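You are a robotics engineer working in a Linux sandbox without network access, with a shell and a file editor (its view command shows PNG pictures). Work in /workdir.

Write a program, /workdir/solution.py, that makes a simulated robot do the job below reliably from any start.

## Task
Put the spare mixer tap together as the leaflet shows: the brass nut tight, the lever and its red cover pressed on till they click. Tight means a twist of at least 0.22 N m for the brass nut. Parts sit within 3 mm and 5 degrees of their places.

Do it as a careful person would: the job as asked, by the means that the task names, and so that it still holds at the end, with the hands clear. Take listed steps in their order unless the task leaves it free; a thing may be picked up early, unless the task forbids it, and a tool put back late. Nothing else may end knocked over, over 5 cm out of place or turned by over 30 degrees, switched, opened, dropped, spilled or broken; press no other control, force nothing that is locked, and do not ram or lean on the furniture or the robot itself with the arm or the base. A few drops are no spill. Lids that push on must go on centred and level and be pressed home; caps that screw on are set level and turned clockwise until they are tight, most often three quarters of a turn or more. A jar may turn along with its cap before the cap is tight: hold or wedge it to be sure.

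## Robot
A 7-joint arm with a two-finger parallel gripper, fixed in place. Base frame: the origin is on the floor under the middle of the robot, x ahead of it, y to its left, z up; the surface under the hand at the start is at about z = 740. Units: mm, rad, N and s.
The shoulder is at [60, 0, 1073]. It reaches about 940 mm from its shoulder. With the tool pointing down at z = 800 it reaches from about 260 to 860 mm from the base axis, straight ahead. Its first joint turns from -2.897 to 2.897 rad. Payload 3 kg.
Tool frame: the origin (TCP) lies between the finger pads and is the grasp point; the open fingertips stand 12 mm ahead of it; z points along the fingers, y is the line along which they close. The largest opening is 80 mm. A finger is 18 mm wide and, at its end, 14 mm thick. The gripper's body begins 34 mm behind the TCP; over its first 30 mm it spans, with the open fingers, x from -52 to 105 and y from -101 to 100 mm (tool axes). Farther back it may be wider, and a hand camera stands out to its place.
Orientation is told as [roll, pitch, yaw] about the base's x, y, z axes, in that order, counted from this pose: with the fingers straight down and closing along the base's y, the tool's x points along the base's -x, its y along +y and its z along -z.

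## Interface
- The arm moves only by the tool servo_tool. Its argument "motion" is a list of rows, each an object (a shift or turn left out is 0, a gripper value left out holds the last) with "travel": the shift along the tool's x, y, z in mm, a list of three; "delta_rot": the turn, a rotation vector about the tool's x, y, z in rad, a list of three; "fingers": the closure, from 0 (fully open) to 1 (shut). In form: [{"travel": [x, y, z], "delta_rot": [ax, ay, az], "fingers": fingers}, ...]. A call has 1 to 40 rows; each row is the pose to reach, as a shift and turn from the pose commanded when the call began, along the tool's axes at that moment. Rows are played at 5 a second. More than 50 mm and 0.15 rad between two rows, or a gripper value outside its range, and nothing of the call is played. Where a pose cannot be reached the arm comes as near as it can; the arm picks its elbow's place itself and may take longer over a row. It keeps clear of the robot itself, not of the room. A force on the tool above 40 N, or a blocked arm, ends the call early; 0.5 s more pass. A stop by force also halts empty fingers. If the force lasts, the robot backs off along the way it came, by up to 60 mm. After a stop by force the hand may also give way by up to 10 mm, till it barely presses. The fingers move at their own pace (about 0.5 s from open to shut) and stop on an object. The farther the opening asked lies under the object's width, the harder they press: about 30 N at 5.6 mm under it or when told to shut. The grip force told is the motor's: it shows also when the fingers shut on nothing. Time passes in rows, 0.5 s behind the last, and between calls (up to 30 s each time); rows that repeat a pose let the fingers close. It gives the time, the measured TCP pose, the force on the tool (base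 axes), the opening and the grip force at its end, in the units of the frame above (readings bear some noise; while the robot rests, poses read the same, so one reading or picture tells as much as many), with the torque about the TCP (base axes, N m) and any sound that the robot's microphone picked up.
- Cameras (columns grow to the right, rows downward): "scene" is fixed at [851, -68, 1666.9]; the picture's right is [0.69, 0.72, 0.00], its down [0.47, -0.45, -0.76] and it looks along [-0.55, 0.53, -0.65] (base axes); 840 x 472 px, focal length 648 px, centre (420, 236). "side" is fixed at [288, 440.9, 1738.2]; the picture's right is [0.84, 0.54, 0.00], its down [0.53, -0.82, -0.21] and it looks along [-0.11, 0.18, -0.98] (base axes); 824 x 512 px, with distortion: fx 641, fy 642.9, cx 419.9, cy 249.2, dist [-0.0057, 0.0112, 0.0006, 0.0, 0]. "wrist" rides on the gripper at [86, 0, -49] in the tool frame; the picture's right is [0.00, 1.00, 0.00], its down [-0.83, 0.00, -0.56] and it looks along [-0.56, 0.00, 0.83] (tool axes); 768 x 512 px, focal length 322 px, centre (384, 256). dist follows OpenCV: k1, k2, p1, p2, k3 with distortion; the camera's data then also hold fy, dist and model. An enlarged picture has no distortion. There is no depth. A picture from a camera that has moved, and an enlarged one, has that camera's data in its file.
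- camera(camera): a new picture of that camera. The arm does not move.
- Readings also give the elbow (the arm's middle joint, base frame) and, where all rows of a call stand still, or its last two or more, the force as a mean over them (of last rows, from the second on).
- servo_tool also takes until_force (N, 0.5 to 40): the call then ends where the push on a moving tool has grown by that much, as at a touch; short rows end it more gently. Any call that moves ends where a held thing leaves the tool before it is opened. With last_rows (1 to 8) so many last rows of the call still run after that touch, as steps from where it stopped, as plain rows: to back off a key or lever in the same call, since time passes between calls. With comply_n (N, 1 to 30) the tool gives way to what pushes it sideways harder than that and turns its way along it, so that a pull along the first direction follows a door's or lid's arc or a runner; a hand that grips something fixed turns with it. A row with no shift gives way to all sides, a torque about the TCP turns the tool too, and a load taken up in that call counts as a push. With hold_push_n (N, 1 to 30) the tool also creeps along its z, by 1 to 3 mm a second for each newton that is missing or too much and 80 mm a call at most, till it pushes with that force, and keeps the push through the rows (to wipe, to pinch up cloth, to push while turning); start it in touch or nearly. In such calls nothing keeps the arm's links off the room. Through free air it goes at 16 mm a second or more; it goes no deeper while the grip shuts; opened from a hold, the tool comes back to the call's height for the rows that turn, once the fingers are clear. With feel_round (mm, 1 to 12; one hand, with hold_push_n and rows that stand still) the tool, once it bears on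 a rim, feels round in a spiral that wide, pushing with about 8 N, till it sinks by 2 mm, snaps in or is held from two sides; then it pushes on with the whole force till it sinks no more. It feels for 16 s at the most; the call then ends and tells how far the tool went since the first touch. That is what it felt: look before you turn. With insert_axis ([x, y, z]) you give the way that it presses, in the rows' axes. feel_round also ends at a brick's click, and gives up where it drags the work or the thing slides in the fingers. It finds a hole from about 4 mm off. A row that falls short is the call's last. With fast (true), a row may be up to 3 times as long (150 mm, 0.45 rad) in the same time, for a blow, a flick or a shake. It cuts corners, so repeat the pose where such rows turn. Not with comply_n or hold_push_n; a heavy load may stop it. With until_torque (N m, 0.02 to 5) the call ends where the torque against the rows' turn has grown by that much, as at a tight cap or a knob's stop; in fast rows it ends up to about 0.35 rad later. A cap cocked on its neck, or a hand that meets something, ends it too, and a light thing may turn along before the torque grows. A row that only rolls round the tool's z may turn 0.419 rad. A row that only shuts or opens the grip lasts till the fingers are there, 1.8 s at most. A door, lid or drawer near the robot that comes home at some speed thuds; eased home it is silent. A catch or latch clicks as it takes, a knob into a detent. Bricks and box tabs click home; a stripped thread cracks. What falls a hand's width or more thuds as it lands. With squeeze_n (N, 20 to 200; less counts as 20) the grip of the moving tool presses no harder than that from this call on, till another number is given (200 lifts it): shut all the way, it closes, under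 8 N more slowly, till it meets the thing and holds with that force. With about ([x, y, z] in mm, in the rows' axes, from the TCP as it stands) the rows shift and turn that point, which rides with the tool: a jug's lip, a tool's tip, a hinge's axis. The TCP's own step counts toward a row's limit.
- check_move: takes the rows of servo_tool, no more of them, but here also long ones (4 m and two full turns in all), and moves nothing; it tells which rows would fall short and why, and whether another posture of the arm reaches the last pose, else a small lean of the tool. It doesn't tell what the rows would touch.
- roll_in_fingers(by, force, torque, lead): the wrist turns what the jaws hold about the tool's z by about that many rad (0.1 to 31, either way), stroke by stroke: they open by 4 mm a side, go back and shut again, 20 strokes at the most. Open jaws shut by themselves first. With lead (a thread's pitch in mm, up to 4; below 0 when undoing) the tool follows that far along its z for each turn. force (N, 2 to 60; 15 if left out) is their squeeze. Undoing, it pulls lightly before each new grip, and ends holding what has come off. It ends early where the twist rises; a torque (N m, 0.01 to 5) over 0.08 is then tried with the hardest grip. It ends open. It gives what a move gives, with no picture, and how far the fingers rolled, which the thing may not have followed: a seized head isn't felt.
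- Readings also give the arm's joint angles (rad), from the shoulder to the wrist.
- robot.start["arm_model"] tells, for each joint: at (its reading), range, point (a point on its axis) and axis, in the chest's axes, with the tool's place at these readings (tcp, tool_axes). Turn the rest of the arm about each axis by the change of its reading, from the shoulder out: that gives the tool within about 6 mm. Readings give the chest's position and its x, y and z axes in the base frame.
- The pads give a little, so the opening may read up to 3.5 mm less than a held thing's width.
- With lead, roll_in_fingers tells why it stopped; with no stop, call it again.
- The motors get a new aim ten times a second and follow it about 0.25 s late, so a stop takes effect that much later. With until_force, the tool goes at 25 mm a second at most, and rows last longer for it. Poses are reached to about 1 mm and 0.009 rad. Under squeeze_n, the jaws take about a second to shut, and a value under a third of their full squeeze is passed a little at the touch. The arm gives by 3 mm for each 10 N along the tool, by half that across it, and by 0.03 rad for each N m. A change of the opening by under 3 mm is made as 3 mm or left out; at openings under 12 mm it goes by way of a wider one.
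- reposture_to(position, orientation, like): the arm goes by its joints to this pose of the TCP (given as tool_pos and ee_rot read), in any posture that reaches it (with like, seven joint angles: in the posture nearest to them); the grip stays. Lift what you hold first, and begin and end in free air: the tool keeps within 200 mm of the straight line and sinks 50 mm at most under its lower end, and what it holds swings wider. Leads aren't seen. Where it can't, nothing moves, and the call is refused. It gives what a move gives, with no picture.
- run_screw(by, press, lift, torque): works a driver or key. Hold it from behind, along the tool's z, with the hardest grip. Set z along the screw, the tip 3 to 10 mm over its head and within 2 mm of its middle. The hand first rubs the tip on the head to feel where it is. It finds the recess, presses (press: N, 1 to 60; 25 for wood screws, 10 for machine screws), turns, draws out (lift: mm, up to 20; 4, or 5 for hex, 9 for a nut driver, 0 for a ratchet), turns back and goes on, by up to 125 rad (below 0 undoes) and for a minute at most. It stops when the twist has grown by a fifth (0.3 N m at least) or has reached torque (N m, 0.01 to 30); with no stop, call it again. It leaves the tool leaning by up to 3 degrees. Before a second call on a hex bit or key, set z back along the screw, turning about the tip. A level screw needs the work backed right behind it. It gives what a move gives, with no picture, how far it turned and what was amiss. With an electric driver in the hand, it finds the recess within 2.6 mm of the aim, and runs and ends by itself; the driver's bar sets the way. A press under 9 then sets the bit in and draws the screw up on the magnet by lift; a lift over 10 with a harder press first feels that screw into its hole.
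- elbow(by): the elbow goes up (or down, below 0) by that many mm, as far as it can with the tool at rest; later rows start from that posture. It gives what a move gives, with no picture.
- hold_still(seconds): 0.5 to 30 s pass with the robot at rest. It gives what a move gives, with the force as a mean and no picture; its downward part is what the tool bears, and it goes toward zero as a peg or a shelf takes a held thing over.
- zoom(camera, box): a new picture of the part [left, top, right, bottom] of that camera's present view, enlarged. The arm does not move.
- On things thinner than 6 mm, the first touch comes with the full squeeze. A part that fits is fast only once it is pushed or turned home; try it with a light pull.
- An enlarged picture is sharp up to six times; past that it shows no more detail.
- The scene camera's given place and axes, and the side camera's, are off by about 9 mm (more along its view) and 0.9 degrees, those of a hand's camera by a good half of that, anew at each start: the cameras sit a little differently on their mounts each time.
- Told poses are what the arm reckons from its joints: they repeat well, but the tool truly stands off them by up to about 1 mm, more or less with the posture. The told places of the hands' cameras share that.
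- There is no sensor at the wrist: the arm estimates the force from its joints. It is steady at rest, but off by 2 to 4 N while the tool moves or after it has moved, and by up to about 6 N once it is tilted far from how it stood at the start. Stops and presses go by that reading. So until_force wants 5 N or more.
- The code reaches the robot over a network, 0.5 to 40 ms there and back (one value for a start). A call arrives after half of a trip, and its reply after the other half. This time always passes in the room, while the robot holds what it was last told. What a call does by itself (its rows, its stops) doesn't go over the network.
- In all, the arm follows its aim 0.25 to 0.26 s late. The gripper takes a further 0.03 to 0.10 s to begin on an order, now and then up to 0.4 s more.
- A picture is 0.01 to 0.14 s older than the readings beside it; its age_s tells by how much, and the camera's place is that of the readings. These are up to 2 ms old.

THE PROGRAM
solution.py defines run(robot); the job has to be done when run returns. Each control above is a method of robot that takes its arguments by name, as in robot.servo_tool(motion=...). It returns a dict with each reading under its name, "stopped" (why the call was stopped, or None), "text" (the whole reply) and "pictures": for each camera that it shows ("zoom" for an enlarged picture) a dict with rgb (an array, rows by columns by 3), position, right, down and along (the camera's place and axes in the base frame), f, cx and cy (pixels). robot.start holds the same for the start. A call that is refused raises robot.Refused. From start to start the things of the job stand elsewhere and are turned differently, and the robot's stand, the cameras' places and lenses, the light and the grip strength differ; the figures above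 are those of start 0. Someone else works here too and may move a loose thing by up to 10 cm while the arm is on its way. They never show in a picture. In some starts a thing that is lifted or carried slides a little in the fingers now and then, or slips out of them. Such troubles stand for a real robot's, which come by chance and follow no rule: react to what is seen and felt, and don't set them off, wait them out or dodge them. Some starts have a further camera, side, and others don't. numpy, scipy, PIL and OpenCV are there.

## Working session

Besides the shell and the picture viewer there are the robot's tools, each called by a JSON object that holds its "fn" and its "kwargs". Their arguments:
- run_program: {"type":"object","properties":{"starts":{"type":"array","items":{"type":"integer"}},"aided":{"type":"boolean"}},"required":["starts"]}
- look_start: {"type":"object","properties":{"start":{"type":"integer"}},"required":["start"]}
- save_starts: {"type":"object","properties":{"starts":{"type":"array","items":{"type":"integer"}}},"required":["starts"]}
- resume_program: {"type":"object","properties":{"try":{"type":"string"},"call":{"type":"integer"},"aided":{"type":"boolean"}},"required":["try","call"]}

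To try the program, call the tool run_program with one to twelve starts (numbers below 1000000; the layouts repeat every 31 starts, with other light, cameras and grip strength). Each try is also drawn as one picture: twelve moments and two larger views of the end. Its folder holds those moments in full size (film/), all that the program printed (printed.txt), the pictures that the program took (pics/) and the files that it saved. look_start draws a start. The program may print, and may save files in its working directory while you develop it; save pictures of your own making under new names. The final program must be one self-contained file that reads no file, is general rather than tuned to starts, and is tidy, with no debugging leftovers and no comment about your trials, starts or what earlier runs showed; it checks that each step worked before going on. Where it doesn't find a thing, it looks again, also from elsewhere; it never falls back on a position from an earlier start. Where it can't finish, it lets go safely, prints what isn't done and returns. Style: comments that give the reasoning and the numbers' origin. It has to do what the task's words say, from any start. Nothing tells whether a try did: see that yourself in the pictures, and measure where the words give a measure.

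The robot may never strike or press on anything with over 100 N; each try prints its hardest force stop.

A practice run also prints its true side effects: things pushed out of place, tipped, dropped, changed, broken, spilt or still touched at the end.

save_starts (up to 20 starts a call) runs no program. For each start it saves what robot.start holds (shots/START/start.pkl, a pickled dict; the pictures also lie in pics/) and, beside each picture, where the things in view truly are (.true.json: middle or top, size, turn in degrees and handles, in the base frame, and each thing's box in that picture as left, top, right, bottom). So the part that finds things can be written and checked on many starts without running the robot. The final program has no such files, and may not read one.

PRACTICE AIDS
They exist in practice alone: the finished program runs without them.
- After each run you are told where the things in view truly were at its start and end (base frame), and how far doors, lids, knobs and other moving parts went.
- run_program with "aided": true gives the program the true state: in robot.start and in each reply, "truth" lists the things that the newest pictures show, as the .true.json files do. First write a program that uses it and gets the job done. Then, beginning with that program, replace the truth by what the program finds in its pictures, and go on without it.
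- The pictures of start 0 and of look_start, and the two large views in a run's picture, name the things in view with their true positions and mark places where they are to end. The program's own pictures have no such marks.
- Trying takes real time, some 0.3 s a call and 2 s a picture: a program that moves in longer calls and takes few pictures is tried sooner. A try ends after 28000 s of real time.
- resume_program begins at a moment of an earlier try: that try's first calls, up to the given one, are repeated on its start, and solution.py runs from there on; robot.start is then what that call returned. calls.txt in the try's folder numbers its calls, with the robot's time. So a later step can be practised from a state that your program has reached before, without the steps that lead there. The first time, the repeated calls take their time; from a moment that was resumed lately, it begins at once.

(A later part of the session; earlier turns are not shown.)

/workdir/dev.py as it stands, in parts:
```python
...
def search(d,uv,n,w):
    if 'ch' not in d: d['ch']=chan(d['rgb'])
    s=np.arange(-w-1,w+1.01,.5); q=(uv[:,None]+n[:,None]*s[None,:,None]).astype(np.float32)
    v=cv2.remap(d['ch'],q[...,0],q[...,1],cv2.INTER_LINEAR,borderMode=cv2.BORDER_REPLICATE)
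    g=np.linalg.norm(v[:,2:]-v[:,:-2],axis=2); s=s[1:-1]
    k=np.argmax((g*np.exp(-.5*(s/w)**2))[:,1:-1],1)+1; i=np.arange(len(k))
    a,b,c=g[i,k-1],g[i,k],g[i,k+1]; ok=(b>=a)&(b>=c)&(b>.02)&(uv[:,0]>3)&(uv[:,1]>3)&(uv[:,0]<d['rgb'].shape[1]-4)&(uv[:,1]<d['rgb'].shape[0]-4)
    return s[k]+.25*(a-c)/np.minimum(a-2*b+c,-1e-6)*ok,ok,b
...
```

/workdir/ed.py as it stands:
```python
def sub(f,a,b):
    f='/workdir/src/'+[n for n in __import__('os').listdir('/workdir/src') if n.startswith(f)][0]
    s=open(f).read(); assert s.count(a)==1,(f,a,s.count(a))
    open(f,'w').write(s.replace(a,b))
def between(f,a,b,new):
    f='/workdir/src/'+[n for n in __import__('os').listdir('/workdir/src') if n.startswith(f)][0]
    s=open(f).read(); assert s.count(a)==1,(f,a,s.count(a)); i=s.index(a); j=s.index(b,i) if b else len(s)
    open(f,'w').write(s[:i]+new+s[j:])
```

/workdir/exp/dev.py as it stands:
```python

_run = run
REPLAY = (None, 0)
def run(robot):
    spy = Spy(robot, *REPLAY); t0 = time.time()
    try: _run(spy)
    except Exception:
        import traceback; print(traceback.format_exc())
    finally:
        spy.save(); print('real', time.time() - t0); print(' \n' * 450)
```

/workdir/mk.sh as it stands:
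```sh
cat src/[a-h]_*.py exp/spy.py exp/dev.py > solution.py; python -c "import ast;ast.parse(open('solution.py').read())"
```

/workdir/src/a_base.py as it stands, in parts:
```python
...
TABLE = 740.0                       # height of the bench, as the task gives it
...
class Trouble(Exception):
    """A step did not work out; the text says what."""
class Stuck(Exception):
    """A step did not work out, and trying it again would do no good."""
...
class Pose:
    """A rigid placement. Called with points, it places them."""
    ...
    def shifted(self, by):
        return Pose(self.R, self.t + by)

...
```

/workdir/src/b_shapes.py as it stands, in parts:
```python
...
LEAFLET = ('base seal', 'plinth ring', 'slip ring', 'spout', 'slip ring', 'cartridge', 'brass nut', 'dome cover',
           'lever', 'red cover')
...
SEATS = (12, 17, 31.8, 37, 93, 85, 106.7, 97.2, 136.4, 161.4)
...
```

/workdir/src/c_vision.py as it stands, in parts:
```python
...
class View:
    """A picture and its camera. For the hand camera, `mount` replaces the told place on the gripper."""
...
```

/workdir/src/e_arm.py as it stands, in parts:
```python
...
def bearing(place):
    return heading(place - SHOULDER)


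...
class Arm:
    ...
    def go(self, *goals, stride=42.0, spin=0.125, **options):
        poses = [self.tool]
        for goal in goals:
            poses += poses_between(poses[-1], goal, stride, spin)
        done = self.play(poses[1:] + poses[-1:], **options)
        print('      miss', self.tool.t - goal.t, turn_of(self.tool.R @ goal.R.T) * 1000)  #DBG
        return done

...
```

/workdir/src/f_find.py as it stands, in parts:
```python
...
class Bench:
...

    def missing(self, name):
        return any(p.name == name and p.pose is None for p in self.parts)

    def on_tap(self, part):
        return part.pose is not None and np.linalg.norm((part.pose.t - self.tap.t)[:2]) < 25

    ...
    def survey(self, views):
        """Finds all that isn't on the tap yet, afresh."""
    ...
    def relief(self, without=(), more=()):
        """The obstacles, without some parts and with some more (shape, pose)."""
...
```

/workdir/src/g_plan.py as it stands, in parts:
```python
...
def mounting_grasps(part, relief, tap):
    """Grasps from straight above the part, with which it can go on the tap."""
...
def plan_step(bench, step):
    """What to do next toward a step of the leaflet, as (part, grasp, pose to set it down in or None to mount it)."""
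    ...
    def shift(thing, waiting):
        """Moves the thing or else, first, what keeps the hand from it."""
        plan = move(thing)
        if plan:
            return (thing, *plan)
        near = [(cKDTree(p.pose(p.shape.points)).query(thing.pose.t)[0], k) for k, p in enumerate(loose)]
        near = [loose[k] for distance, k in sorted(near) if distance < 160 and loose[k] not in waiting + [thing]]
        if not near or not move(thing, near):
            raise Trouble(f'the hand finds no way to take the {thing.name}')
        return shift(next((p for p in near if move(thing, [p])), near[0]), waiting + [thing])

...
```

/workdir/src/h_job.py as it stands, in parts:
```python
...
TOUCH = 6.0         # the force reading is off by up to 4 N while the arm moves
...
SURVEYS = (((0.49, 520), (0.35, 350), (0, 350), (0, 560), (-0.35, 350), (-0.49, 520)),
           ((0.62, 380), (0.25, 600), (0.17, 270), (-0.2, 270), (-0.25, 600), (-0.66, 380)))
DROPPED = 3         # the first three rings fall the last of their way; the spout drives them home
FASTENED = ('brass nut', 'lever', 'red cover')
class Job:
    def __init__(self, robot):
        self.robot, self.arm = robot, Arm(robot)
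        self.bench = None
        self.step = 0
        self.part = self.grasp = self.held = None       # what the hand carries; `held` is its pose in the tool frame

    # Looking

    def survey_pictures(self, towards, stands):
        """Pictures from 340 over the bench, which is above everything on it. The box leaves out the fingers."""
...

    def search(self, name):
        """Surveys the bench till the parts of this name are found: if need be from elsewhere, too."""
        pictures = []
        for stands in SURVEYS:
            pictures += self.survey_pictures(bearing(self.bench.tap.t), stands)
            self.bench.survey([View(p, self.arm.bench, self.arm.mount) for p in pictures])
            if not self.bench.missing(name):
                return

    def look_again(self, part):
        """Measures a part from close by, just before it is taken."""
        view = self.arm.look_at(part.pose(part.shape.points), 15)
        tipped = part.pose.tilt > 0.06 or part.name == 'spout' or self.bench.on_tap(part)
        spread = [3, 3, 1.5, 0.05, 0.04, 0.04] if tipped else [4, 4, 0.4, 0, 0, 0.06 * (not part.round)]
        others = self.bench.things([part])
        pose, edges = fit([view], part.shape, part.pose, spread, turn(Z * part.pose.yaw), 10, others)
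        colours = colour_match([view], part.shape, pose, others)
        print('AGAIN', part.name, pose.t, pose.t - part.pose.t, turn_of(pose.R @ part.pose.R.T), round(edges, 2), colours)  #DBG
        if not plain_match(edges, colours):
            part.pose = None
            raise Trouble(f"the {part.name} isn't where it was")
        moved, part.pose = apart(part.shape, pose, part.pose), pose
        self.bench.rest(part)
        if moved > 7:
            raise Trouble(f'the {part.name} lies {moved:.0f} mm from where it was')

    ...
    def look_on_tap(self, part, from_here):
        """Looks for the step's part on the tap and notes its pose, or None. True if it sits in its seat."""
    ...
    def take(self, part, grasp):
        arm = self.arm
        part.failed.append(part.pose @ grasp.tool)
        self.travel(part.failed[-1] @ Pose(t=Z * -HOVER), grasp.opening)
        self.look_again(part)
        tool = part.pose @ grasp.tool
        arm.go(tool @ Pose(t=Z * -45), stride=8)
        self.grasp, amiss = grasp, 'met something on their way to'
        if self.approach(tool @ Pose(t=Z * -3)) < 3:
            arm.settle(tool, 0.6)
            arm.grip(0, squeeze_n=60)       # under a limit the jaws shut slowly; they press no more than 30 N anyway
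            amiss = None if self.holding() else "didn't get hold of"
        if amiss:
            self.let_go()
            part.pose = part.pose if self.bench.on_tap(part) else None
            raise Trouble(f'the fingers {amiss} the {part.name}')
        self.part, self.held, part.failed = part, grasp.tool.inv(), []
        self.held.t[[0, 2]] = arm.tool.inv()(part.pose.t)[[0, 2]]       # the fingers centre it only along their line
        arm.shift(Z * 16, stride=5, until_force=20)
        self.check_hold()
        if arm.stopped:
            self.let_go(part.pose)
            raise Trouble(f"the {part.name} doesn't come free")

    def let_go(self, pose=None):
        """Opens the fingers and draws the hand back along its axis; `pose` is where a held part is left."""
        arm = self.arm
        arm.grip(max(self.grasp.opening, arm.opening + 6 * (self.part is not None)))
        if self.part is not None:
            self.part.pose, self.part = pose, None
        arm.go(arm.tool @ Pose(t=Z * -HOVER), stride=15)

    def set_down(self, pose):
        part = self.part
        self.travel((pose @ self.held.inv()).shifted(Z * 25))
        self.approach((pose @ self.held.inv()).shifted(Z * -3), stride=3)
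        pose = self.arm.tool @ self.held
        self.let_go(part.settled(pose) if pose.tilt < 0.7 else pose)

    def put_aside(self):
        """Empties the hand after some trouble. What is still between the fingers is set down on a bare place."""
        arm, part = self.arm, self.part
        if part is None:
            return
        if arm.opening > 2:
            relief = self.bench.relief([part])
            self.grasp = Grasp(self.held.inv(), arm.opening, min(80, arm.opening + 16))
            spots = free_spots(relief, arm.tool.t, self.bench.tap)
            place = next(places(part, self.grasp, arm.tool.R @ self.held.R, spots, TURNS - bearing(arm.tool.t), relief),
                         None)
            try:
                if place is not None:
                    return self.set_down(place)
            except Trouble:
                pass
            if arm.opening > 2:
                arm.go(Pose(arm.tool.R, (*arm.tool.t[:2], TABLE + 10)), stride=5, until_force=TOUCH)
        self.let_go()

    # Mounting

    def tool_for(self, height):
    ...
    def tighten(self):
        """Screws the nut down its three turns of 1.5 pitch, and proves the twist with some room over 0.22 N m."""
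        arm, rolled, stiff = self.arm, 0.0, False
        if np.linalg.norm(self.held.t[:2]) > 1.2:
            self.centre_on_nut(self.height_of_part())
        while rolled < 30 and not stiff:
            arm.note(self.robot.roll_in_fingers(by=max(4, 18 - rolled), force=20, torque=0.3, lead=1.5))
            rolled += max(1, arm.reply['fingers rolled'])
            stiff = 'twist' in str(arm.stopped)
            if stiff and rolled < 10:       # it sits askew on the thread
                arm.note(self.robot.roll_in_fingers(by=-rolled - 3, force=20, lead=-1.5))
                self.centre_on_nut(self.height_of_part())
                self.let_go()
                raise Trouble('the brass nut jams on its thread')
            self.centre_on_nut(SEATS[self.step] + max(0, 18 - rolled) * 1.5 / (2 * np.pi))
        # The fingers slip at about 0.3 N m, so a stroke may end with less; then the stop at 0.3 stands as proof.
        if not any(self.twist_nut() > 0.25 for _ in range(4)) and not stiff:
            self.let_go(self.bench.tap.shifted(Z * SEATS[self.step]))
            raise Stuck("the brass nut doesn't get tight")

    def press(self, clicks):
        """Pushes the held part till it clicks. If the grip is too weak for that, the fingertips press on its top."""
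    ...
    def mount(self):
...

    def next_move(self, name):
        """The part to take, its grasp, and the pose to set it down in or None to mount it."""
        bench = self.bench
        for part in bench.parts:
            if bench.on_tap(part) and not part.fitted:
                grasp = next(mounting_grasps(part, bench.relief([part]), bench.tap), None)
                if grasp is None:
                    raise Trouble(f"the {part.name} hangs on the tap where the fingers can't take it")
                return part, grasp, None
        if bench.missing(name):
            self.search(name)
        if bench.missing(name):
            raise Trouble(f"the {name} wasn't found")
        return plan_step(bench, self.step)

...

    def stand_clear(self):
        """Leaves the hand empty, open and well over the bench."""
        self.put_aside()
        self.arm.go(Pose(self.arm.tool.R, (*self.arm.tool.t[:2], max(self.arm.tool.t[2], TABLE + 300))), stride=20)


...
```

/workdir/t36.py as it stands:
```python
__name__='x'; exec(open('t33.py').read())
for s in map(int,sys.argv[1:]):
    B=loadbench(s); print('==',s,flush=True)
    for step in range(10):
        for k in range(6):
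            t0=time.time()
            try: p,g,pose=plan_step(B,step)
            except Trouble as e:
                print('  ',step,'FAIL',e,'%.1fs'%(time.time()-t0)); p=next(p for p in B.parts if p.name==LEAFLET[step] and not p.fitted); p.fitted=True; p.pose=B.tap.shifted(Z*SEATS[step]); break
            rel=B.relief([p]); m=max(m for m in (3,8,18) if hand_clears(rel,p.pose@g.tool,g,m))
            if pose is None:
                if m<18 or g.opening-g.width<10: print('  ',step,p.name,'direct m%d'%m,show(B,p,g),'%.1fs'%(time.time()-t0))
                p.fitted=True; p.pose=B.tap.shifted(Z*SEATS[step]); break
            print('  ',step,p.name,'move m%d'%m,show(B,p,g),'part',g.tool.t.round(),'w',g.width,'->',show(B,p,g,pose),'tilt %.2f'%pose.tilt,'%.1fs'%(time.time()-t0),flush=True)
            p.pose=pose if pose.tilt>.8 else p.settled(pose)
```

```bash
cd /workdir && python - <<'E'
from ed import *
between('h','    def search(self, name):','    def look_again','''    def search(self):
        """Surveys the bench afresh; if a part doesn't show, from a second set of places too."""
        pictures = []
        for stands in SURVEYS:
            pictures += self.survey_pictures(bearing(self.bench.tap.t), stands)
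            self.bench.survey([View(p, self.arm.bench, self.arm.mount) for p in pictures])
            self.unseen = self.bench.missing()
            if not self.unseen:
                return

''')
sub('f','''    def missing(self, name):
        return any(p.name == name and p.pose is None for p in self.parts)
''','''    def missing(self):
        return [p.name for p in self.parts if p.pose is None]
''')
sub('h','''is its pose in the tool frame
''','''is its pose in the tool frame
        self.unseen = []        # the parts that the last search didn't find
        self.pending = None     # the step's part once it has left the hand, and whether it was mounted or lost
''')
sub('h','''                arm.go(Pose(arm.tool.R, (*arm.tool.t[:2], TABLE + 10)), stride=5, until_force=TOUCH)
        self.let_go()
''','''                arm.go(Pose(arm.tool.R, (*arm.tool.t[:2], TABLE + 10)), stride=5, until_force=TOUCH)
        self.let_go()
        if part.name == LEAFLET[self.step]:
            self.pending = part, False
''')
sub('h','''                self.let_go()
                raise Trouble('the brass nut jams on its thread')''','''                self.let_go(arm.tool @ self.held)
                raise Trouble('the brass nut jams on its thread')''')
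sub('h','''            self.let_go(self.bench.tap.shifted(Z * SEATS[self.step]))

    # The steps''','''            self.let_go(self.bench.tap.shifted(Z * SEATS[self.step]))
        self.pending = part, True

    # The steps''')
between('h','    def next_move(self','    def stand_clear','''    def next_move(self):
        """The part to take, its grasp, and the pose to set it down in or None to mount it."""
        bench, name = self.bench, LEAFLET[self.step]
        for part in bench.parts:
            if bench.on_tap(part) and not part.fitted:
                grasp = next(mounting_grasps(part, bench.relief([part]), bench.tap), None)
                if grasp is None:
                    raise Stuck(f"the {part.name} hangs on the tap where the fingers can't take it")
                return part, grasp, None
        if bench.missing() == self.unseen and name not in self.unseen:
            try:
                return plan_step(bench, self.step)
            except Stuck:
                pass                # things may have been moved since they were seen
        self.search()
        if name in self.unseen:
            raise Stuck(f"the {name} wasn't found")
        return plan_step(bench, self.step)

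    def in_place(self, part, mounted):
        """Whether the step's part is in place, now that the hand has let it go on the tap or has lost it."""
        if mounted and part.name in FASTENED:       # the twist or the click has told
            return True
        if self.look_on_tap(part, mounted):
            return part.name not in FASTENED
        if part.pose is not None:
            return self.step < DROPPED and part.pose.t[2] < TABLE + 72
        if not mounted:
            return False
        # It was felt going on. If it lies nowhere else it is on, though the light may not show it.
        self.search()
        return part.name in self.unseen

    def do_step(self):
        """Works at the present step till its part is in place."""
        troubles = 0
        for _ in range(18):
            try:
                self.put_aside()
                pending, self.pending = self.pending, None
                if pending and self.in_place(*pending):
                    return self.bench.note_fitted(pending[0], self.step)
                part, grasp, place = self.next_move()
                print('=====', self.step, part.name, 'mount' if place is None else place.t, grasp.tool.t, grasp.opening)  #DBG
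                self.take(part, grasp)
                if place is None:
                    self.mount()
                else:
                    self.set_down(place)
            except Trouble as trouble:
                print('TROUBLE', trouble)  #DBG
                troubles += 1
                if troubles == 8:
                    raise
        raise Stuck(f"the {LEAFLET[self.step]} doesn't come to sit in its place")

''')
sub('f','''    def on_tap(self, part):''','''    def note_fitted(self, part, step):
        if part.pose is not None and not self.on_tap(part):       # a search has swapped the two slip rings
            part = next(p for p in self.parts if p.name == part.name and p.pose is None)
        part.fitted, part.pose = True, self.tap.shifted(Z * SEATS[step])

    def on_tap(self, part):''')
sub('g',"raise Trouble(f'the hand finds","raise Stuck(f'the hand finds")
E
sed -i 's/except Trouble as e/except Stuck as e/' t36.py; sed -i 's/^REPLAY = .*/REPLAY = (None, 0)/' exp/dev.py; sh mk.sh; cat > lg.sh <<'E'
# usage: lg.sh RUN  -> compact log
for d in runs/$1*; do echo "#### $d"; grep -E '=====|AGAIN|HELD|SEAT|TROUBLE|TAP|TWIST|roll_in|Stopped|put together|Error|REFUSED|leant|blocked|left the tool|heard|feel_round' $d/printed.txt | python -c "
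import sys,re
for l in sys.stdin:
    l=l.rstrip()
    if l.startswith(('AGAIN','SEAT','HELD')):
        t=l.split(']')[-1].split(); e=float(t[0]); v=[abs(float(x)) for x in re.findall(r'\[([^\]]*)\]',l)[1 if l[0]=='A' else 0].split()]
        if e>(.44 if 'spout' in l else .66) and max(v)<(3 if l[0]=='A' else 1.3) and not re.search(r' 2 \[',l): continue
    if l.startswith('=====') and 'mount' in l: print('=',l.split()[1],end=' '); continue
    if l.startswith('  ['): l=l.split(']')[0]+'] '+re.split(r' w[0-9.]+/[0-9.]+ ',l)[-1].replace('the twist at the wrist rose to the torque asked for','TW').replace('stopped in row','s')
    if l.startswith('TAP'): l='TAP q='+l.split(']')[1].split()[1][:4]
    if l.startswith('TWIST'): print('tw%.2f'%float(l.split()[1]),end=' '); continue
    print(l[:170])
"; done
E
```

```text
(no output)
```

{"fn": "run_program", "kwargs": {"starts": [5,2,8,12,7,13]}}

```text
start 5: the program ran to its end; ended at 9 s after 7 calls; force stops 0; side effects: none; picture: runs/013_start5/film.png
truly, at the start (base frame, mm): base seal middle [38.0, 566.0, 762.0], turned 6.0 degrees; plinth ring middle [431.0, 748.0, 747.0], turned 177.0 degrees; slip ring middle [28.0, 655.0, 762.0], turned 6.0 degrees; swivel spout middle [232.0, 473.0, 771.0], turned 171.0 degrees; slip ring middle [19.0, 745.0, 762.0], turned 6.0 degrees; tap cartridge middle [518.0, 614.0, 774.0], turned -94.0 degrees; dome cover middle [448.0, 587.0, 758.0], turned -81.0 degrees; brass nut middle [287.0, 784.0, 748.0], turned 81.0 degrees; spare tap lever middle [262.0, 704.0, 758.0], turned 11.0 degrees; screw cover middle [372.0, 705.0, 746.0], turned 15.0 degrees; rail knob middle [-205.0, 578.0, 752.0], turned 0.0 degrees; rail knob middle [-145.0,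 578.0, 752.0], turned 0.0 degrees
truly, at the end (base frame, mm): base seal middle [38.0, 566.0, 762.0], turned 6.0 degrees; plinth ring middle [431.0, 748.0, 747.0], turned 177.0 degrees; slip ring middle [28.0, 655.0, 762.0], turned 6.0 degrees; swivel spout middle [232.0, 473.0, 771.0], turned 171.0 degrees; slip ring middle [19.0, 745.0, 762.0], turned 6.0 degrees; tap cartridge middle [518.0, 614.0, 774.0], turned -94.0 degrees; dome cover middle [448.0, 587.0, 758.0], turned -81.0 degrees; brass nut middle [287.0, 784.0, 748.0], turned 81.0 degrees; spare tap lever middle [262.0, 704.0, 758.0], turned 11.0 degrees; screw cover middle [372.0, 705.0, 746.0], turned 15.0 degrees; cutlery pot middle [-175.0, 673.0, 787.0], turned 0.0 degrees; rail knob middle [-145.0, 578.0, 752.0], turned 0.0 degrees; rail knob middle [-205.0, 578.0, 752.0], turned 0.0 degrees; tap parts board middle [-16.0, 651.0, 766.0], turned 6.0 degrees
ut of reach approached as far as the arm can: row 13 (row 13: the arm would meet the robot's body; short by 21.0 mm and 0.122 rad)
      miss [-49.86 -56.61  59.4 ] [  -4.14   -2.88 -460.97]
  [2] t5.5 elbow by=400 [-107.0 537.9 1139.3] [-0.003 0.004 1.304] F[0.9 -0.4 -0.3] T[0.13 0.01 0.08] w80.1/0.1 out of reach approached as far as the arm can: row 1
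  [3] t6.2 9  [-106.9 537.9 1139.3] [-0.004 0.004 1.302] F[0.9 -0.1 -0.2] T[0.1 0.01 0.07] w80.1/0.0 out of reach approached as far as the arm can: row 1 (row 1: the arm would meet the robot's body; short by 7.0 mm and 0.035 rad)
      miss [-49.96 -56.71  59.3 ] [  -4.18   -3.88 -462.97]
  [4] t7.0 elbow by=400 [-107.0 537.8 1139.3] [-0.003 0.003 1.304] F[0.6 -0.1 -0.3] T[0.11 -0.02 0.08] w80.1/0.1 out of reach approached as far as the arm can: row 1
  [5] t7.7 9  [-107.0 537.8 1139.3] [-0.003 0.003 1.304] F[1.0 -0.1 -0.3] T[0.11 0.01 0.08] w80.1/0.0 out of reach approached as far as the arm can: row 1 (row 1: the arm would meet the robot's body; short by 7.0 mm and 0.035 rad)
      miss [-50.06 -56.81  59.3 ] [  -3.13   -2.91 -460.97]
  [6] t8.5 elbow by=400 [-107.0 537.9 1139.3] [-0.003 0.004 1.302] F[0.8 -0.1 -0.3] T[0.09 0.0 0.08] w80.1/0.1 out of reach approached as far as the arm can: row 1
Stopped: the arm doesn't get to where it has to. Not done: base seal, plinth ring, slip ring, spout, slip ring, cartridge, brass nut, dome cover, lever, red cover.
  [7] t9.4 2  [-107.0 537.9 1139.3] [-0.003 0.003 1.304] F[0.9 0.0 -0.3] T[0.11 0.01 0.08] w80.1/0.1 
      miss [0. 0. 0.] [ 0.96 -0.26  2.  ]
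real 11.787982940673828

start 2: the program ran to its end; ended at 653 s after 319 calls; force stops 0; side effects: none; picture: runs/013_start2/film.png
truly, at the start (base frame, mm): base seal middle [38.0, 625.0, 762.0], turned 19.0 degrees; plinth ring middle [166.0, 794.0, 747.0], turned 112.0 degrees; slip ring middle [10.0, 710.0, 762.0], turned 19.0 degrees; swivel spout middle [-131.0, 570.0, 760.0], turned 125.0 degrees; slip ring middle [-19.0, 795.0, 762.0], turned 19.0 degrees; tap cartridge middle [336.0, 553.0, 774.0], turned 68.0 degrees; dome cover middle [435.0, 620.0, 758.0], turned 8.0 degrees; brass nut middle [152.0, 561.0, 748.0], turned -114.0 degrees; spare tap lever middle [427.0, 729.0, 758.0], turned -125.0 degrees; screw cover middle [321.0, 739.0, 746.0], turned 76.0 degrees
truly, at the end (base frame, mm): base seal middle [180.0, 668.0, 755.0], turned 1.0 degrees; plinth ring middle [180.0, 668.0, 764.0], turned 110.0 degrees; slip ring middle [180.0, 669.0, 774.0], turned 2.0 degrees; swivel spout middle [106.0, 668.0, 819.0], turned 0.0 degrees; slip ring middle [179.0, 669.0, 835.0], turned 0.0 degrees; tap cartridge middle [180.0, 668.0, 859.0], turned 88.0 degrees; dome cover middle [180.0, 668.0, 856.0], turned 29.0 degrees; brass nut middle [180.0, 668.0, 855.0], turned -136.0 degrees; spare tap lever middle [142.0, 667.0, 895.0], turned 1.0 degrees; screw cover middle [180.0, 668.0, 908.0], turned 88.0 degrees; tap parts board middle [-33.0, 696.0, 766.0], turned 19.0 degrees; tap leaflet middle [273.0, 979.0, 873.0], turned -2.0 degrees
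0.005 1.396] F[-0.2 -0.9 0.3] T[0.03 -0.02 0.04] w16.7/42.1 
      miss [ 0.22 -0.01 -0.44] [ 1.59  1.72 -0.  ]
  [312] t637.5 2  [180.3 667.9 923.3] [0.005 -0.005 1.396] F[-0.1 -0.8 0.1] T[0.02 -0.01 0.04] w16.7/42.3 
      miss [ 0.22 -0.01 -0.44] [ 1.59  1.72 -0.  ]
  [313] t640.1 10 until_force=6.0 [180.3 668.0 916.6] [0.005 -0.005 1.396] F[-0.3 0.5 0.6] T[-0.17 -0.24 0.15] w16.7/42.0 stopped in row 10: FORCE
      miss [0.22 0.09 2.86] [ 1.59  1.72 -0.  ]
ENTRY red cover 162.8581173758904 [-0.3  0.5  0.6]
  [314] t641.3 3 until_force=6.0 [180.3 668.2 916.6] [0.005 -0.005 1.396] F[-0.6 1.1 0.5] T[-0.24 -0.23 0.17] w16.7/42.4 stopped in row 3: FORCE
      miss [0.22 0.29 4.46] [ 1.59  1.72 -0.  ]
DOWN red cover 162.8581173758904 [-0.6  1.1  0.5]
  [315] t644.0 18 until_force=15 [180.2 668.8 916.7] [0.005 -0.005 1.396] F[0.1 0.1 2.3] T[-0.19 -0.23 0.15] w16.7/41.7 stopped in row 11: FORCE
      miss [-0.1  0.6 14.1] [0. 0. 0.]
  [316] t647.5 18 until_force=21 [180.2 668.1 914.8] [0.004 -0.01 1.398] F[0.6 0.0 2.4] T[0.07 -0.31 0.11] w16.7/42.5 heard: snap | stopped in row 15: FORCE
      miss [ 0.  -0.7 12.1] [ 4.75 -1.85  1.99]
  [317] t648.8 3  [180.4 667.9 914.5] [0.005 -0.005 1.398] F[-0.4 1.0 -0.7] T[-0.11 -0.19 0.13] w33.7/0.0 
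  [318] t651.0 8  [180.5 668.0 974.7] [0.005 -0.005 1.398] F[0.6 0.7 -3.2] T[-0.23 0.0 0.12] w33.7/0.0 
      miss [-0.14  0.45  0.2 ] [0. 0. 0.]
The tap is put together.
  [319] t652.9 7  [180.7 667.7 1040.1] [0.005 -0.005 1.398] F[-1.2 0.9 -2.2] T[-0.2 -0.21 0.03] w33.7/0.1 
      miss [ 0.2  -0.3   0.07] [0. 0. 0.]
real 1012.3432078361511

start 8: the program ran to its end; ended at 594 s after 281 calls; force stops 0; side effects: none; picture: runs/013_start8/film.png
truly, at the start (base frame, mm): base seal middle [57.0, 564.0, 762.0], turned 7.0 degrees; plinth ring middle [188.0, 516.0, 747.0], turned -81.0 degrees; slip ring middle [46.0, 654.0, 762.0], turned 7.0 degrees; swivel spout middle [-120.0, 689.0, 773.0], turned -85.0 degrees; slip ring middle [35.0, 743.0, 762.0], turned 7.0 degrees; tap cartridge middle [389.0, 628.0, 774.0], turned 129.0 degrees; dome cover middle [386.0, 530.0, 758.0], turned -126.0 degrees; brass nut middle [302.0, 733.0, 748.0], turned -108.0 degrees; spare tap lever middle [270.0, 534.0, 758.0], turned 92.0 degrees; screw cover middle [292.0, 795.0, 746.0], turned 94.0 degrees; tap parts board middle [1.0, 648.0, 766.0], turned 7.0 degrees; rail knob middle [-195.0, 628.0, 752.0], turned 0.0 degrees; rail knob middle [-255.0, 628.0, 752.0], turned 0.0 degrees
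truly, at the end (base frame, mm): base seal middle [180.0, 668.0, 755.0], turned -22.0 degrees; plinth ring middle [180.0, 668.0, 764.0], turned -76.0 degrees; slip ring middle [181.0, 668.0, 774.0], turned 26.0 degrees; swivel spout middle [106.0, 668.0, 819.0], turned 0.0 degrees; slip ring middle [180.0, 668.0, 835.0], turned -175.0 degrees; tap cartridge middle [180.0, 668.0, 859.0], turned 149.0 degrees; dome cover middle [180.0, 668.0, 856.0], turned -106.0 degrees; brass nut middle [180.0, 668.0, 855.0], turned -121.0 degrees; spare tap lever middle [142.0, 668.0, 895.0], turned 0.0 degrees; screw cover middle [180.0, 668.0, 908.0], turned 98.0 degrees; tap parts board middle [2.0, 649.0, 766.0], turned 7.0 degrees; tap leaflet middle [118.0, 952.0, 873.0], turned 1.0 degrees
396] F[1.2 0.1 1.7] T[-0.02 0.23 -0.13] w17.0/29.3 
      miss [ 0.2  -0.17  0.2 ] [ 6.43 -0.53 -1.96]
  [274] t578.4 2  [179.6 668.1 924.0] [-0.005 -0.004 1.398] F[0.4 0.9 0.7] T[-0.05 0.09 -0.07] w17.0/28.8 
      miss [ 0.2   0.13 -0.  ] [-4.29 -3.72  1.97]
  [275] t581.0 10 until_force=6.0 [179.7 668.0 916.5] [0.002 -0.005 1.396] F[-0.4 -0.2 1.5] T[-0.04 0.03 -0.13] w17.0/28.8 stopped in row 10: FORCE
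      miss [0.3  0.03 2.5 ] [-2.09  3.   -1.96]
ENTRY red cover 162.49902457685744 [-0.4 -0.2  1.5]
  [276] t582.1 3 until_force=6.0 [179.8 668.3 916.5] [0.002 -0.005 1.396] F[0.1 -0.5 1.0] T[-0.06 0.06 -0.12] w17.0/29.0 stopped in row 3: FORCE
      miss [0.4  0.33 4.1 ] [-2.09  3.   -0.  ]
DOWN red cover 162.49902457685744 [ 0.1 -0.5  1. ]
  [277] t584.9 18 until_force=15 [179.5 668.9 916.3] [0.002 -0.005 1.398] F[-0.4 -1.2 2.8] T[0.02 0.07 -0.14] w17.0/29.3 stopped in row 11: FORCE
      miss [-0.3  0.6 13.8] [ 0. -0.  2.]
  [278] t588.2 18 until_force=21 [179.3 668.7 915.0] [0.002 -0.007 1.398] F[1.7 -0.2 1.2] T[0.09 0.17 -0.12] w17.0/28.6 heard: snap | stopped in row 14: FORCE
      miss [-0.2 -0.2 12.7] [ 1.97 -0.34 -0.  ]
  [279] t589.5 3  [179.2 668.7 914.9] [0.002 -0.007 1.398] F[0.7 0.7 0.3] T[-0.04 0.1 -0.17] w34.0/0.0 
  [280] t591.6 8  [179.6 668.1 975.1] [0.002 -0.007 1.397] F[1.5 0.0 0.5] T[-0.12 0.13 -0.09] w34.0/0.0 
      miss [ 0.35 -0.17  0.2 ] [-0.  0. -1.]
The tap is put together.
  [281] t593.5 7  [179.8 667.7 1040.1] [0.002 -0.007 1.397] F[-0.3 0.2 0.6] T[-0.02 0.11 -0.09] w34.0/0.0 
      miss [ 0.2  -0.4  -0.17] [0. 0. 0.]
real 941.5109391212463

start 12: the program ran to its end; ended at 647 s after 319 calls; force stops 2, the hardest at 40 N; side effects: none; picture: runs/013_start12/film.png
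truly, at the start (base frame, mm): base seal middle [-2.0, 526.0, 762.0], turned -8.0 degrees; plinth ring middle [332.0, 434.0, 747.0], turned -31.0 degrees; slip ring middle [11.0, 615.0, 762.0], turned -8.0 degrees; swivel spout middle [-155.0, 545.0, 760.0], turned 122.0 degrees; slip ring middle [24.0, 704.0, 762.0], turned -8.0 degrees; tap cartridge middle [242.0, 730.0, 774.0], turned -107.0 degrees; dome cover middle [486.0, 595.0, 758.0], turned 133.0 degrees; brass nut middle [335.0, 606.0, 748.0], turned 152.0 degrees; spare tap lever middle [181.0, 508.0, 758.0], turned 16.0 degrees; screw cover middle [324.0, 777.0, 746.0], turned -19.0 degrees; rail knob middle [-216.0, 540.0, 752.0], turned -14.0 degrees; tap parts board middle [-34.0, 621.0, 766.0], turned -8.0 degrees; rail knob middle [-255.0, 578.0, 752.0], turned 0.0 degrees; cutlery pot middle [-225.0, 673.0, 787.0], turned 0.0 degrees
truly, at the end (base frame, mm): base seal middle [181.0, 617.0, 754.0], turned -23.0 degrees; plinth ring middle [180.0, 618.0, 764.0], turned -12.0 degrees; slip ring middle [180.0, 618.0, 774.0], turned -26.0 degrees; swivel spout middle [106.0, 618.0, 819.0], turned 0.0 degrees; slip ring middle [180.0, 618.0, 835.0], turned 176.0 degrees; tap cartridge middle [181.0, 618.0, 859.0], turned -125.0 degrees; dome cover middle [180.0, 618.0, 856.0], turned 159.0 degrees; brass nut middle [180.0, 618.0, 855.0], turned 144.0 degrees; spare tap lever middle [143.0, 617.0, 895.0], turned 1.0 degrees; screw cover middle [181.0, 618.0, 908.0], turned -8.0 degrees; tap leaflet middle [60.0, 888.0, 873.0], turned 3.0 degrees; tap parts board middle [-35.0, 622.0, 766.0], turned -9.0 degrees
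.0 923.7] [0.003 -0.01 1.377] F[-0.9 -1.1 0.7] T[0.16 -0.2 -0.05] w17.0/30.1 
      miss [-0.62 -0.05 -0.27] [3.08 3.   0.06]
  [312] t632.7 2  [181.0 619.1 923.8] [0.003 -0.009 1.377] F[-0.4 -1.6 0.4] T[0.21 -0.2 -0.04] w17.0/30.0 
      miss [-0.12  0.05 -0.17] [2.1  3.2  0.06]
  [313] t635.2 10 until_force=6.0 [181.4 619.5 916.5] [-0.005 -0.007 1.377] F[-1.4 -0.9 4.9] T[0.08 -0.21 -0.01] w17.0/30.4 
      miss [0.28 0.45 2.53] [-1.4  -4.27 -0.06]
ENTRY red cover 162.53021220827418 [-1.4 -0.9  4.9]
  [314] t636.3 3 until_force=6.0 [181.4 619.5 916.5] [-0.005 -0.011 1.377] F[-1.7 -1.6 2.8] T[0.18 -0.2 -0.01] w17.0/30.0 stopped in row 3: FORCE
      miss [0.28 0.45 4.13] [ 2.52 -5.04 -0.01]
DOWN red cover 162.52830258677898 [-1.7 -1.6  2.8]
  [315] t639.0 18 until_force=15 [181.5 619.6 916.5] [-0.005 -0.011 1.377] F[-1.6 -2.2 2.6] T[0.25 -0.17 -0.02] w17.0/30.0 stopped in row 11: FORCE
      miss [ 0.1  0.1 14. ] [0. 0. 0.]
  [316] t642.1 18 until_force=21 [181.6 619.2 915.4] [-0.005 -0.011 1.377] F[-1.6 -1.5 1.0] T[0.26 -0.11 0.01] w17.0/29.9 heard: snap | stopped in row 13: FORCE
      miss [ 0.1 -0.4 12.9] [0. 0. 0.]
  [317] t643.4 3  [181.6 619.2 915.5] [-0.005 -0.011 1.377] F[-1.5 -1.2 0.8] T[0.23 -0.1 -0.02] w34.1/0.0 
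  [318] t645.5 8  [180.8 619.2 975.2] [-0.005 -0.011 1.377] F[-1.0 0.2 0.1] T[-0.04 -0.07 -0.13] w34.1/0.1 
      miss [-0.38  0.59 -0.3 ] [0. 0. 0.]
The tap is put together.
  [319] t647.4 7  [181.4 618.8 1040.5] [-0.005 -0.011 1.375] F[-0.4 -0.4 -0.8] T[0.04 -0.06 -0.12] w34.1/0.1 
      miss [ 0.6  -0.4   0.37] [ 0.  0. -2.]
real 1017.5822451114655

start 7: the program ran to its end; ended at 559 s after 276 calls; force stops 0; side effects: none; picture: runs/013_start7/film.png
truly, at the start (base frame, mm): base seal middle [310.0, 495.0, 762.0], turned -32.0 degrees; plinth ring middle [724.0, 373.0, 747.0], turned 129.0 degrees; slip ring middle [358.0, 571.0, 762.0], turned -32.0 degrees; swivel spout middle [246.0, 581.0, 786.0], turned 76.0 degrees; slip ring middle [406.0, 647.0, 762.0], turned -32.0 degrees; tap cartridge middle [562.0, 193.0, 774.0], turned -18.0 degrees; dome cover middle [650.0, 454.0, 758.0], turned -67.0 degrees; brass nut middle [580.0, 565.0, 748.0], turned 67.0 degrees; spare tap lever middle [568.0, 352.0, 758.0], turned 116.0 degrees; screw cover middle [772.0, 465.0, 746.0], turned 113.0 degrees; tap parts board middle [320.0, 595.0, 766.0], turned -32.0 degrees
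truly, at the end (base frame, mm): base seal middle [458.0, 487.0, 754.0], turned -138.0 degrees; plinth ring middle [458.0, 487.0, 764.0], turned 149.0 degrees; slip ring middle [459.0, 486.0, 774.0], turned -71.0 degrees; swivel spout middle [405.0, 538.0, 819.0], turned -45.0 degrees; slip ring middle [458.0, 487.0, 835.0], turned 160.0 degrees; tap cartridge middle [458.0, 486.0, 859.0], turned 9.0 degrees; dome cover middle [458.0, 487.0, 856.0], turned -54.0 degrees; brass nut middle [458.0, 486.0, 855.0], turned 40.0 degrees; spare tap lever middle [431.0, 513.0, 895.0], turned -45.0 degrees; screw cover middle [458.0, 486.0, 908.0], turned 132.0 degrees; tap parts board middle [320.0, 595.0, 766.0], turned -32.0 degrees; tap leaflet middle [684.0, 712.0, 873.0], turned -45.0 degrees
0.002 -0.01 0.89] F[-0.1 0.5 -0.3] T[0.12 -0.08 0.14] w17.2/30.9 
      miss [-0.01  0.49  0.11] [0.49 1.01 2.  ]
  [269] t544.9 2  [456.0 485.7 923.8] [0.002 -0.01 0.888] F[-0.3 -0.1 -1.0] T[0.18 -0.03 -0.06] w17.2/30.5 
      miss [-0.41 -0.41  0.01] [ 0.49  1.01 -0.  ]
  [270] t547.0 10 until_force=6.0 [456.3 486.0 916.5] [0.002 -0.011 0.89] F[-1.3 1.5 2.2] T[0.03 -0.27 0.07] w17.2/30.6 stopped in row 8: FORCE
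      miss [-0.11 -0.11  2.71] [1.27 0.38 2.  ]
ENTRY red cover 162.71300547472072 [-1.3  1.5  2.2]
  [271] t548.1 3 until_force=6.0 [456.5 486.3 916.5] [0.002 -0.01 0.888] F[-1.5 1.3 2.2] T[-0.08 -0.15 0.07] w17.2/30.3 stopped in row 3: FORCE
      miss [0.09 0.19 4.31] [ 0.49  1.01 -2.  ]
DOWN red cover 162.71232960452926 [-1.5  1.3  2.2]
  [272] t550.8 18 until_force=15 [456.9 486.4 916.2] [0.002 -0.01 0.888] F[-1.8 0.5 1.8] T[-0.15 -0.28 0.07] w17.2/31.0 stopped in row 11: FORCE
      miss [ 0.4  0.1 13.7] [0. 0. 0.]
  [273] t554.1 18 until_force=21 [457.1 486.1 914.1] [0.002 -0.019 0.89] F[-0.1 0.5 2.7] T[-0.1 -0.18 0.03] w16.8/31.3 heard: snap | stopped in row 14: FORCE
      miss [ 0.2 -0.3 11.9] [ 6.99 -5.67  2.  ]
  [274] t555.5 3  [457.1 486.2 914.1] [-0.001 -0.01 0.89] F[0.2 2.6 1.6] T[-0.09 -0.13 0.09] w33.7/0.1 
  [275] t557.5 8  [456.0 485.8 974.1] [-0.001 -0.01 0.89] F[0.5 -0.1 -0.5] T[-0.08 -0.12 -0.04] w33.7/0.2 
      miss [-0.68  0.03  0.  ] [0. 0. 0.]
The tap is put together.
  [276] t559.5 7  [456.2 484.7 1040.3] [-0.001 -0.01 0.89] F[-0.4 1.0 1.0] T[0.12 -0.02 -0.22] w33.7/0.0 
      miss [ 0.2  -1.1   0.04] [0. 0. 0.]
real 942.9405443668365

start 13: the program ran to its end; ended at 92 s after 45 calls; force stops 0; side effects: none; picture: runs/013_start13/film.png
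truly, at the start (base frame, mm): base seal middle [285.0, 604.0, 762.0], turned -55.0 degrees; plinth ring middle [591.0, 466.0, 747.0], turned -125.0 degrees; slip ring middle [358.0, 656.0, 762.0], turned -55.0 degrees; swivel spout middle [300.0, 847.0, 760.0], turned -135.0 degrees; slip ring middle [432.0, 708.0, 762.0], turned -55.0 degrees; tap cartridge middle [690.0, 270.0, 774.0], turned 14.0 degrees; dome cover middle [408.0, 335.0, 758.0], turned -34.0 degrees; brass nut middle [553.0, 573.0, 748.0], turned 130.0 degrees; spare tap lever middle [752.0, 358.0, 758.0], turned -5.0 degrees; screw cover middle [432.0, 260.0, 746.0], turned -38.0 degrees
truly, at the end (base frame, mm): base seal middle [458.0, 486.0, 826.0], turned -80.0 degrees; plinth ring middle [591.0, 466.0, 747.0], turned -125.0 degrees; slip ring middle [358.0, 656.0, 762.0], turned -55.0 degrees; swivel spout middle [300.0, 847.0, 760.0], turned -135.0 degrees; slip ring middle [432.0, 708.0, 762.0], turned -55.0 degrees; tap cartridge middle [690.0, 270.0, 774.0], turned 14.0 degrees; dome cover middle [408.0, 335.0, 758.0], turned -34.0 degrees; brass nut middle [553.0, 573.0, 748.0], turned 130.0 degrees; spare tap lever middle [752.0, 358.0, 758.0], turned -5.0 degrees; screw cover middle [432.0, 260.0, 746.0], turned -38.0 degrees; tap parts board middle [332.0, 693.0, 766.0], turned -55.0 degrees; tap leaflet middle [684.0, 712.0, 873.0], turned -45.0 degrees
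70311135053635
SEAT base seal 2 [ 0.23  0.95 95.06] [-12.61   5.02   0.33] 0.31 0.1677171140909195
SEAT base seal 2 [-0.51  0.26 92.78] [-16.62   9.16   2.16] 0.33 0.23077532649040222
SEAT base seal 2 [ 0.24  0.06 84.  ] [ 0.17 -0.53  0.02] 0.35 0.609115481376648
SEAT base seal 2 [ 0.44 -0.02 70.84] [-3.44 -7.87  0.24] 0.84 0.9408948421478271
SEAT base seal 2 [ 0.46 -0.01 70.69] [-3.53 -7.88  0.08] 0.83 0.9361189603805542
SEAT base seal 2 [ 0.46  0.   70.56] [-3.54 -7.85  0.02] 0.84 0.9289753437042236
SEAT base seal 2 [ 0.47  0.01 70.43] [-3.54 -7.85 -0.07] 0.83 0.9211597442626953
SEAT base seal 2 [ 0.48  0.03 70.32] [-3.51 -7.85 -0.31] 0.83 0.9165469408035278
SEAT base seal 2 [ 2.55 -0.6  52.  ] [-3.05  5.18 -0.18] 0.29 0.5095003843307495
SEAT base seal 2 [-2.5   4.05 44.08] [-12.03  -0.85   0.2 ] 0.27 0.4186796545982361
SEAT base seal 2 [ 0.27 -0.74 32.19] [ 0.12 -8.59  0.27] 0.2 0.2734958529472351
SEAT base seal 2 [ 1.84  1.28 25.21] [ 0.35 -7.44 -0.  ] 0.18 0.2621486485004425
SEAT base seal 2 [ 2.59  2.07 21.72] [-0.44 -6.82  0.11] 0.18 0.22380317747592926
SEAT base seal 2 [ 3.9   3.68 14.13] [ 0.04 -4.53 -0.1 ] 0.17 0.2188008576631546
SEAT base seal 2 [5.52 4.88 4.83] [ 4.33 -4.05  0.07] 0.19 0.23377704620361328
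Stopped: the base seal hangs on the tap where the fingers can't take it. Not done: base seal, plinth ring, slip ring, spout, slip ring, cartridge, brass nut, dome cover, lever, red cover.
  [45] t91.6 8  [458.2 485.9 1039.8] [0.0 0.0 1.782] F[-1.3 0.0 0.3] T[0.03 -0.08 0.01] w80.0/0.2 
      miss [-0.5  -0.18 -0.44] [ 1.75  0.79 -0.64]
real 145.03606247901917
```

```bash
cd /workdir; ls; wc -l src/*; cat mk.sh lg.sh ed.py; cat exp/dev.py exp/spy.py
```

```text
bak
cal.pkl
data.pkl
dev.py
ed.py
exp
h.py
he0.npy
he9.npy
lg.sh
m8.pkl
mk.sh
mkdata.py
mont.py
pics
refine.py
runs
shots
solution.py
src
start0
t1.py
t10.py
t11.py
t12.py
t13.py
t14.py
t15.py
t16.py
t17.py
t18.py
t19.py
t2.py
t20.py
t21.py
t22.py
t23.py
t24.py
t25.py
t26.py
t27.py
t28.py
t29.py
t3.py
t30.py
t31.py
t32.py
t33.py
t34.py
t35.py
t36.py
t37.py
t38.py
t4.py
t5.py
t6.py
t7.py
t8.py
t9.py
tab.py
  119 src/a_base.py
  249 src/b_shapes.py
  300 src/c_vision.py
   24 src/d_find0.py
  153 src/e_arm.py
  299 src/f_find.py
  241 src/g_plan.py
  433 src/h_job.py
 1818 total
cat src/[a-h]_*.py exp/spy.py exp/dev.py > solution.py; python -c "import ast;ast.parse(open('solution.py').read())"
# usage: lg.sh RUN  -> compact log
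for d in runs/$1*; do echo "#### $d"; grep -E '=====|AGAIN|HELD|SEAT|TROUBLE|TAP|TWIST|roll_in|Stopped|put together|Error|REFUSED|leant|blocked|left the tool|heard|feel_round' $d/printed.txt | python -c "
import sys,re
for l in sys.stdin:
    l=l.rstrip()
    if l.startswith(('AGAIN','SEAT','HELD')):
        t=l.split(']')[-1].split(); e=float(t[0]); v=[abs(float(x)) for x in re.findall(r'\[([^\]]*)\]',l)[1 if l[0]=='A' else 0].split()]
        if e>(.44 if 'spout' in l else .66) and max(v)<(3 if l[0]=='A' else 1.3) and not re.search(r' 2 \[',l): continue
    if l.startswith('=====') and 'mount' in l: print('=',l.split()[1],end=' '); continue
    if l.startswith('  ['): l=l.split(']')[0]+'] '+re.split(r' w[0-9.]+/[0-9.]+ ',l)[-1].replace('the twist at the wrist rose to the torque asked for','TW').replace('stopped in row','s')
    if l.startswith('TAP'): l='TAP q='+l.split(']')[1].split()[1][:4]
    if l.startswith('TWIST'): print('tw%.2f'%float(l.split()[1]),end=' '); continue
    print(l[:170])
"; done
def sub(f,a,b):
    f='/workdir/src/'+[n for n in __import__('os').listdir('/workdir/src') if n.startswith(f)][0]
    s=open(f).read(); assert s.count(a)==1,(f,a,s.count(a))
    open(f,'w').write(s.replace(a,b))
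def between(f,a,b,new):
    f='/workdir/src/'+[n for n in __import__('os').listdir('/workdir/src') if n.startswith(f)][0]
    s=open(f).read(); assert s.count(a)==1,(f,a,s.count(a)); i=s.index(a); j=s.index(b,i) if b else len(s)
    open(f,'w').write(s[:i]+new+s[j:])

_run = run
REPLAY = (None, 0)
def run(robot):
    spy = Spy(robot, *REPLAY); t0 = time.time()
    try: _run(spy)
    except Exception:
        import traceback; print(traceback.format_exc())
    finally:
        spy.save(); print('real', time.time() - t0); print(' \n' * 450)


import pickle, time, glob, copy
np.set_printoptions(suppress=True, precision=2, linewidth=200)
def _pack(r):
    r = dict(r); r['pictures'] = {k: dict(p, rgb=cv2.imencode('.png', p['rgb'], [cv2.IMWRITE_PNG_COMPRESSION, 1])[1]) for k, p in r.get('pictures', {}).items()}; return r
def _unpack(r):
    r = dict(r); r['pictures'] = {k: dict(p, rgb=cv2.imdecode(p['rgb'], 1)) for k, p in r['pictures'].items()}; return r
class ReplayOver(BaseException): pass
class Spy:
    """Logs calls; can replay the first `upto` calls of an earlier log."""
    def __init__(s, robot, replay=None, upto=0):
        s.r = robot; s.n = 0; s.quiet = False; s.upto = upto; s.Refused = robot.Refused if robot else KeyError
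        s.old = pickle.load(open(glob.glob(f'/workdir/runs/{replay}*/log.pkl')[0], 'rb')) if replay else None
        s.start = _unpack(s.old[0][2]) if replay else robot.start
        s.log = [('start', {}, _pack(s.start))]; s.last = s.start
    def __getattr__(s, name):
        def call(**k):
            s.n += 1
            if s.n <= s.upto and s.n < len(s.old):
                if s.old[s.n][0] != name: print('REPLAY MISMATCH', s.n, name, s.old[s.n][0]); raise ReplayOver()
                s.log.append(s.old[s.n]); r = _unpack(s.old[s.n][2])
            else:
                if s.r is None: raise ReplayOver()
                try: r = getattr(s.r, name)(**k)
                except s.Refused as e:
                    s.n -= 1; print('REFUSED', name, e); raise
                s.log.append((name, k, _pack(r)))
            s.last = r
            if s.quiet: return r
            if name in ('camera', 'zoom'): print(f'  [{s.n}] pic')
            elif name != 'check_move':
                known = ('clock','tool_pos','ee_rot','wrist_','gripper_','joint','elbow','chest')
                extra = ' | '.join(l for l in r['text'].split('\n') if not l.startswith(known + ('stops so far', 'mean force'))).replace("the force on the tool changed by as much as was asked; the commanded pose now lies on the row's line, as far along as the tool got", 'FORCE')
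                o = ','.join(f'{a}={b}' for a, b in k.items() if a != 'motion')
                print(f"  [{s.n}] t{r['clock']} {len(k['motion']) if 'motion' in k else name} {o} {r['tool_pos']} {r['ee_rot']} F{r['wrist_force']} T{r['wrist_torque']} w{r['gripper_width']}/{r['gripper_force']} {extra}".replace(', ', ' '))
            else: print(f'  [{s.n}]', name, r['text'])
            return r
        return call
    def save(s): pickle.dump(s.log, open('log.pkl', 'wb'))
TN = {'screw cover': 'red cover', 'swivel spout': 'spout', 'spare tap lever': 'lever', 'tap cartridge': 'cartridge'}
```

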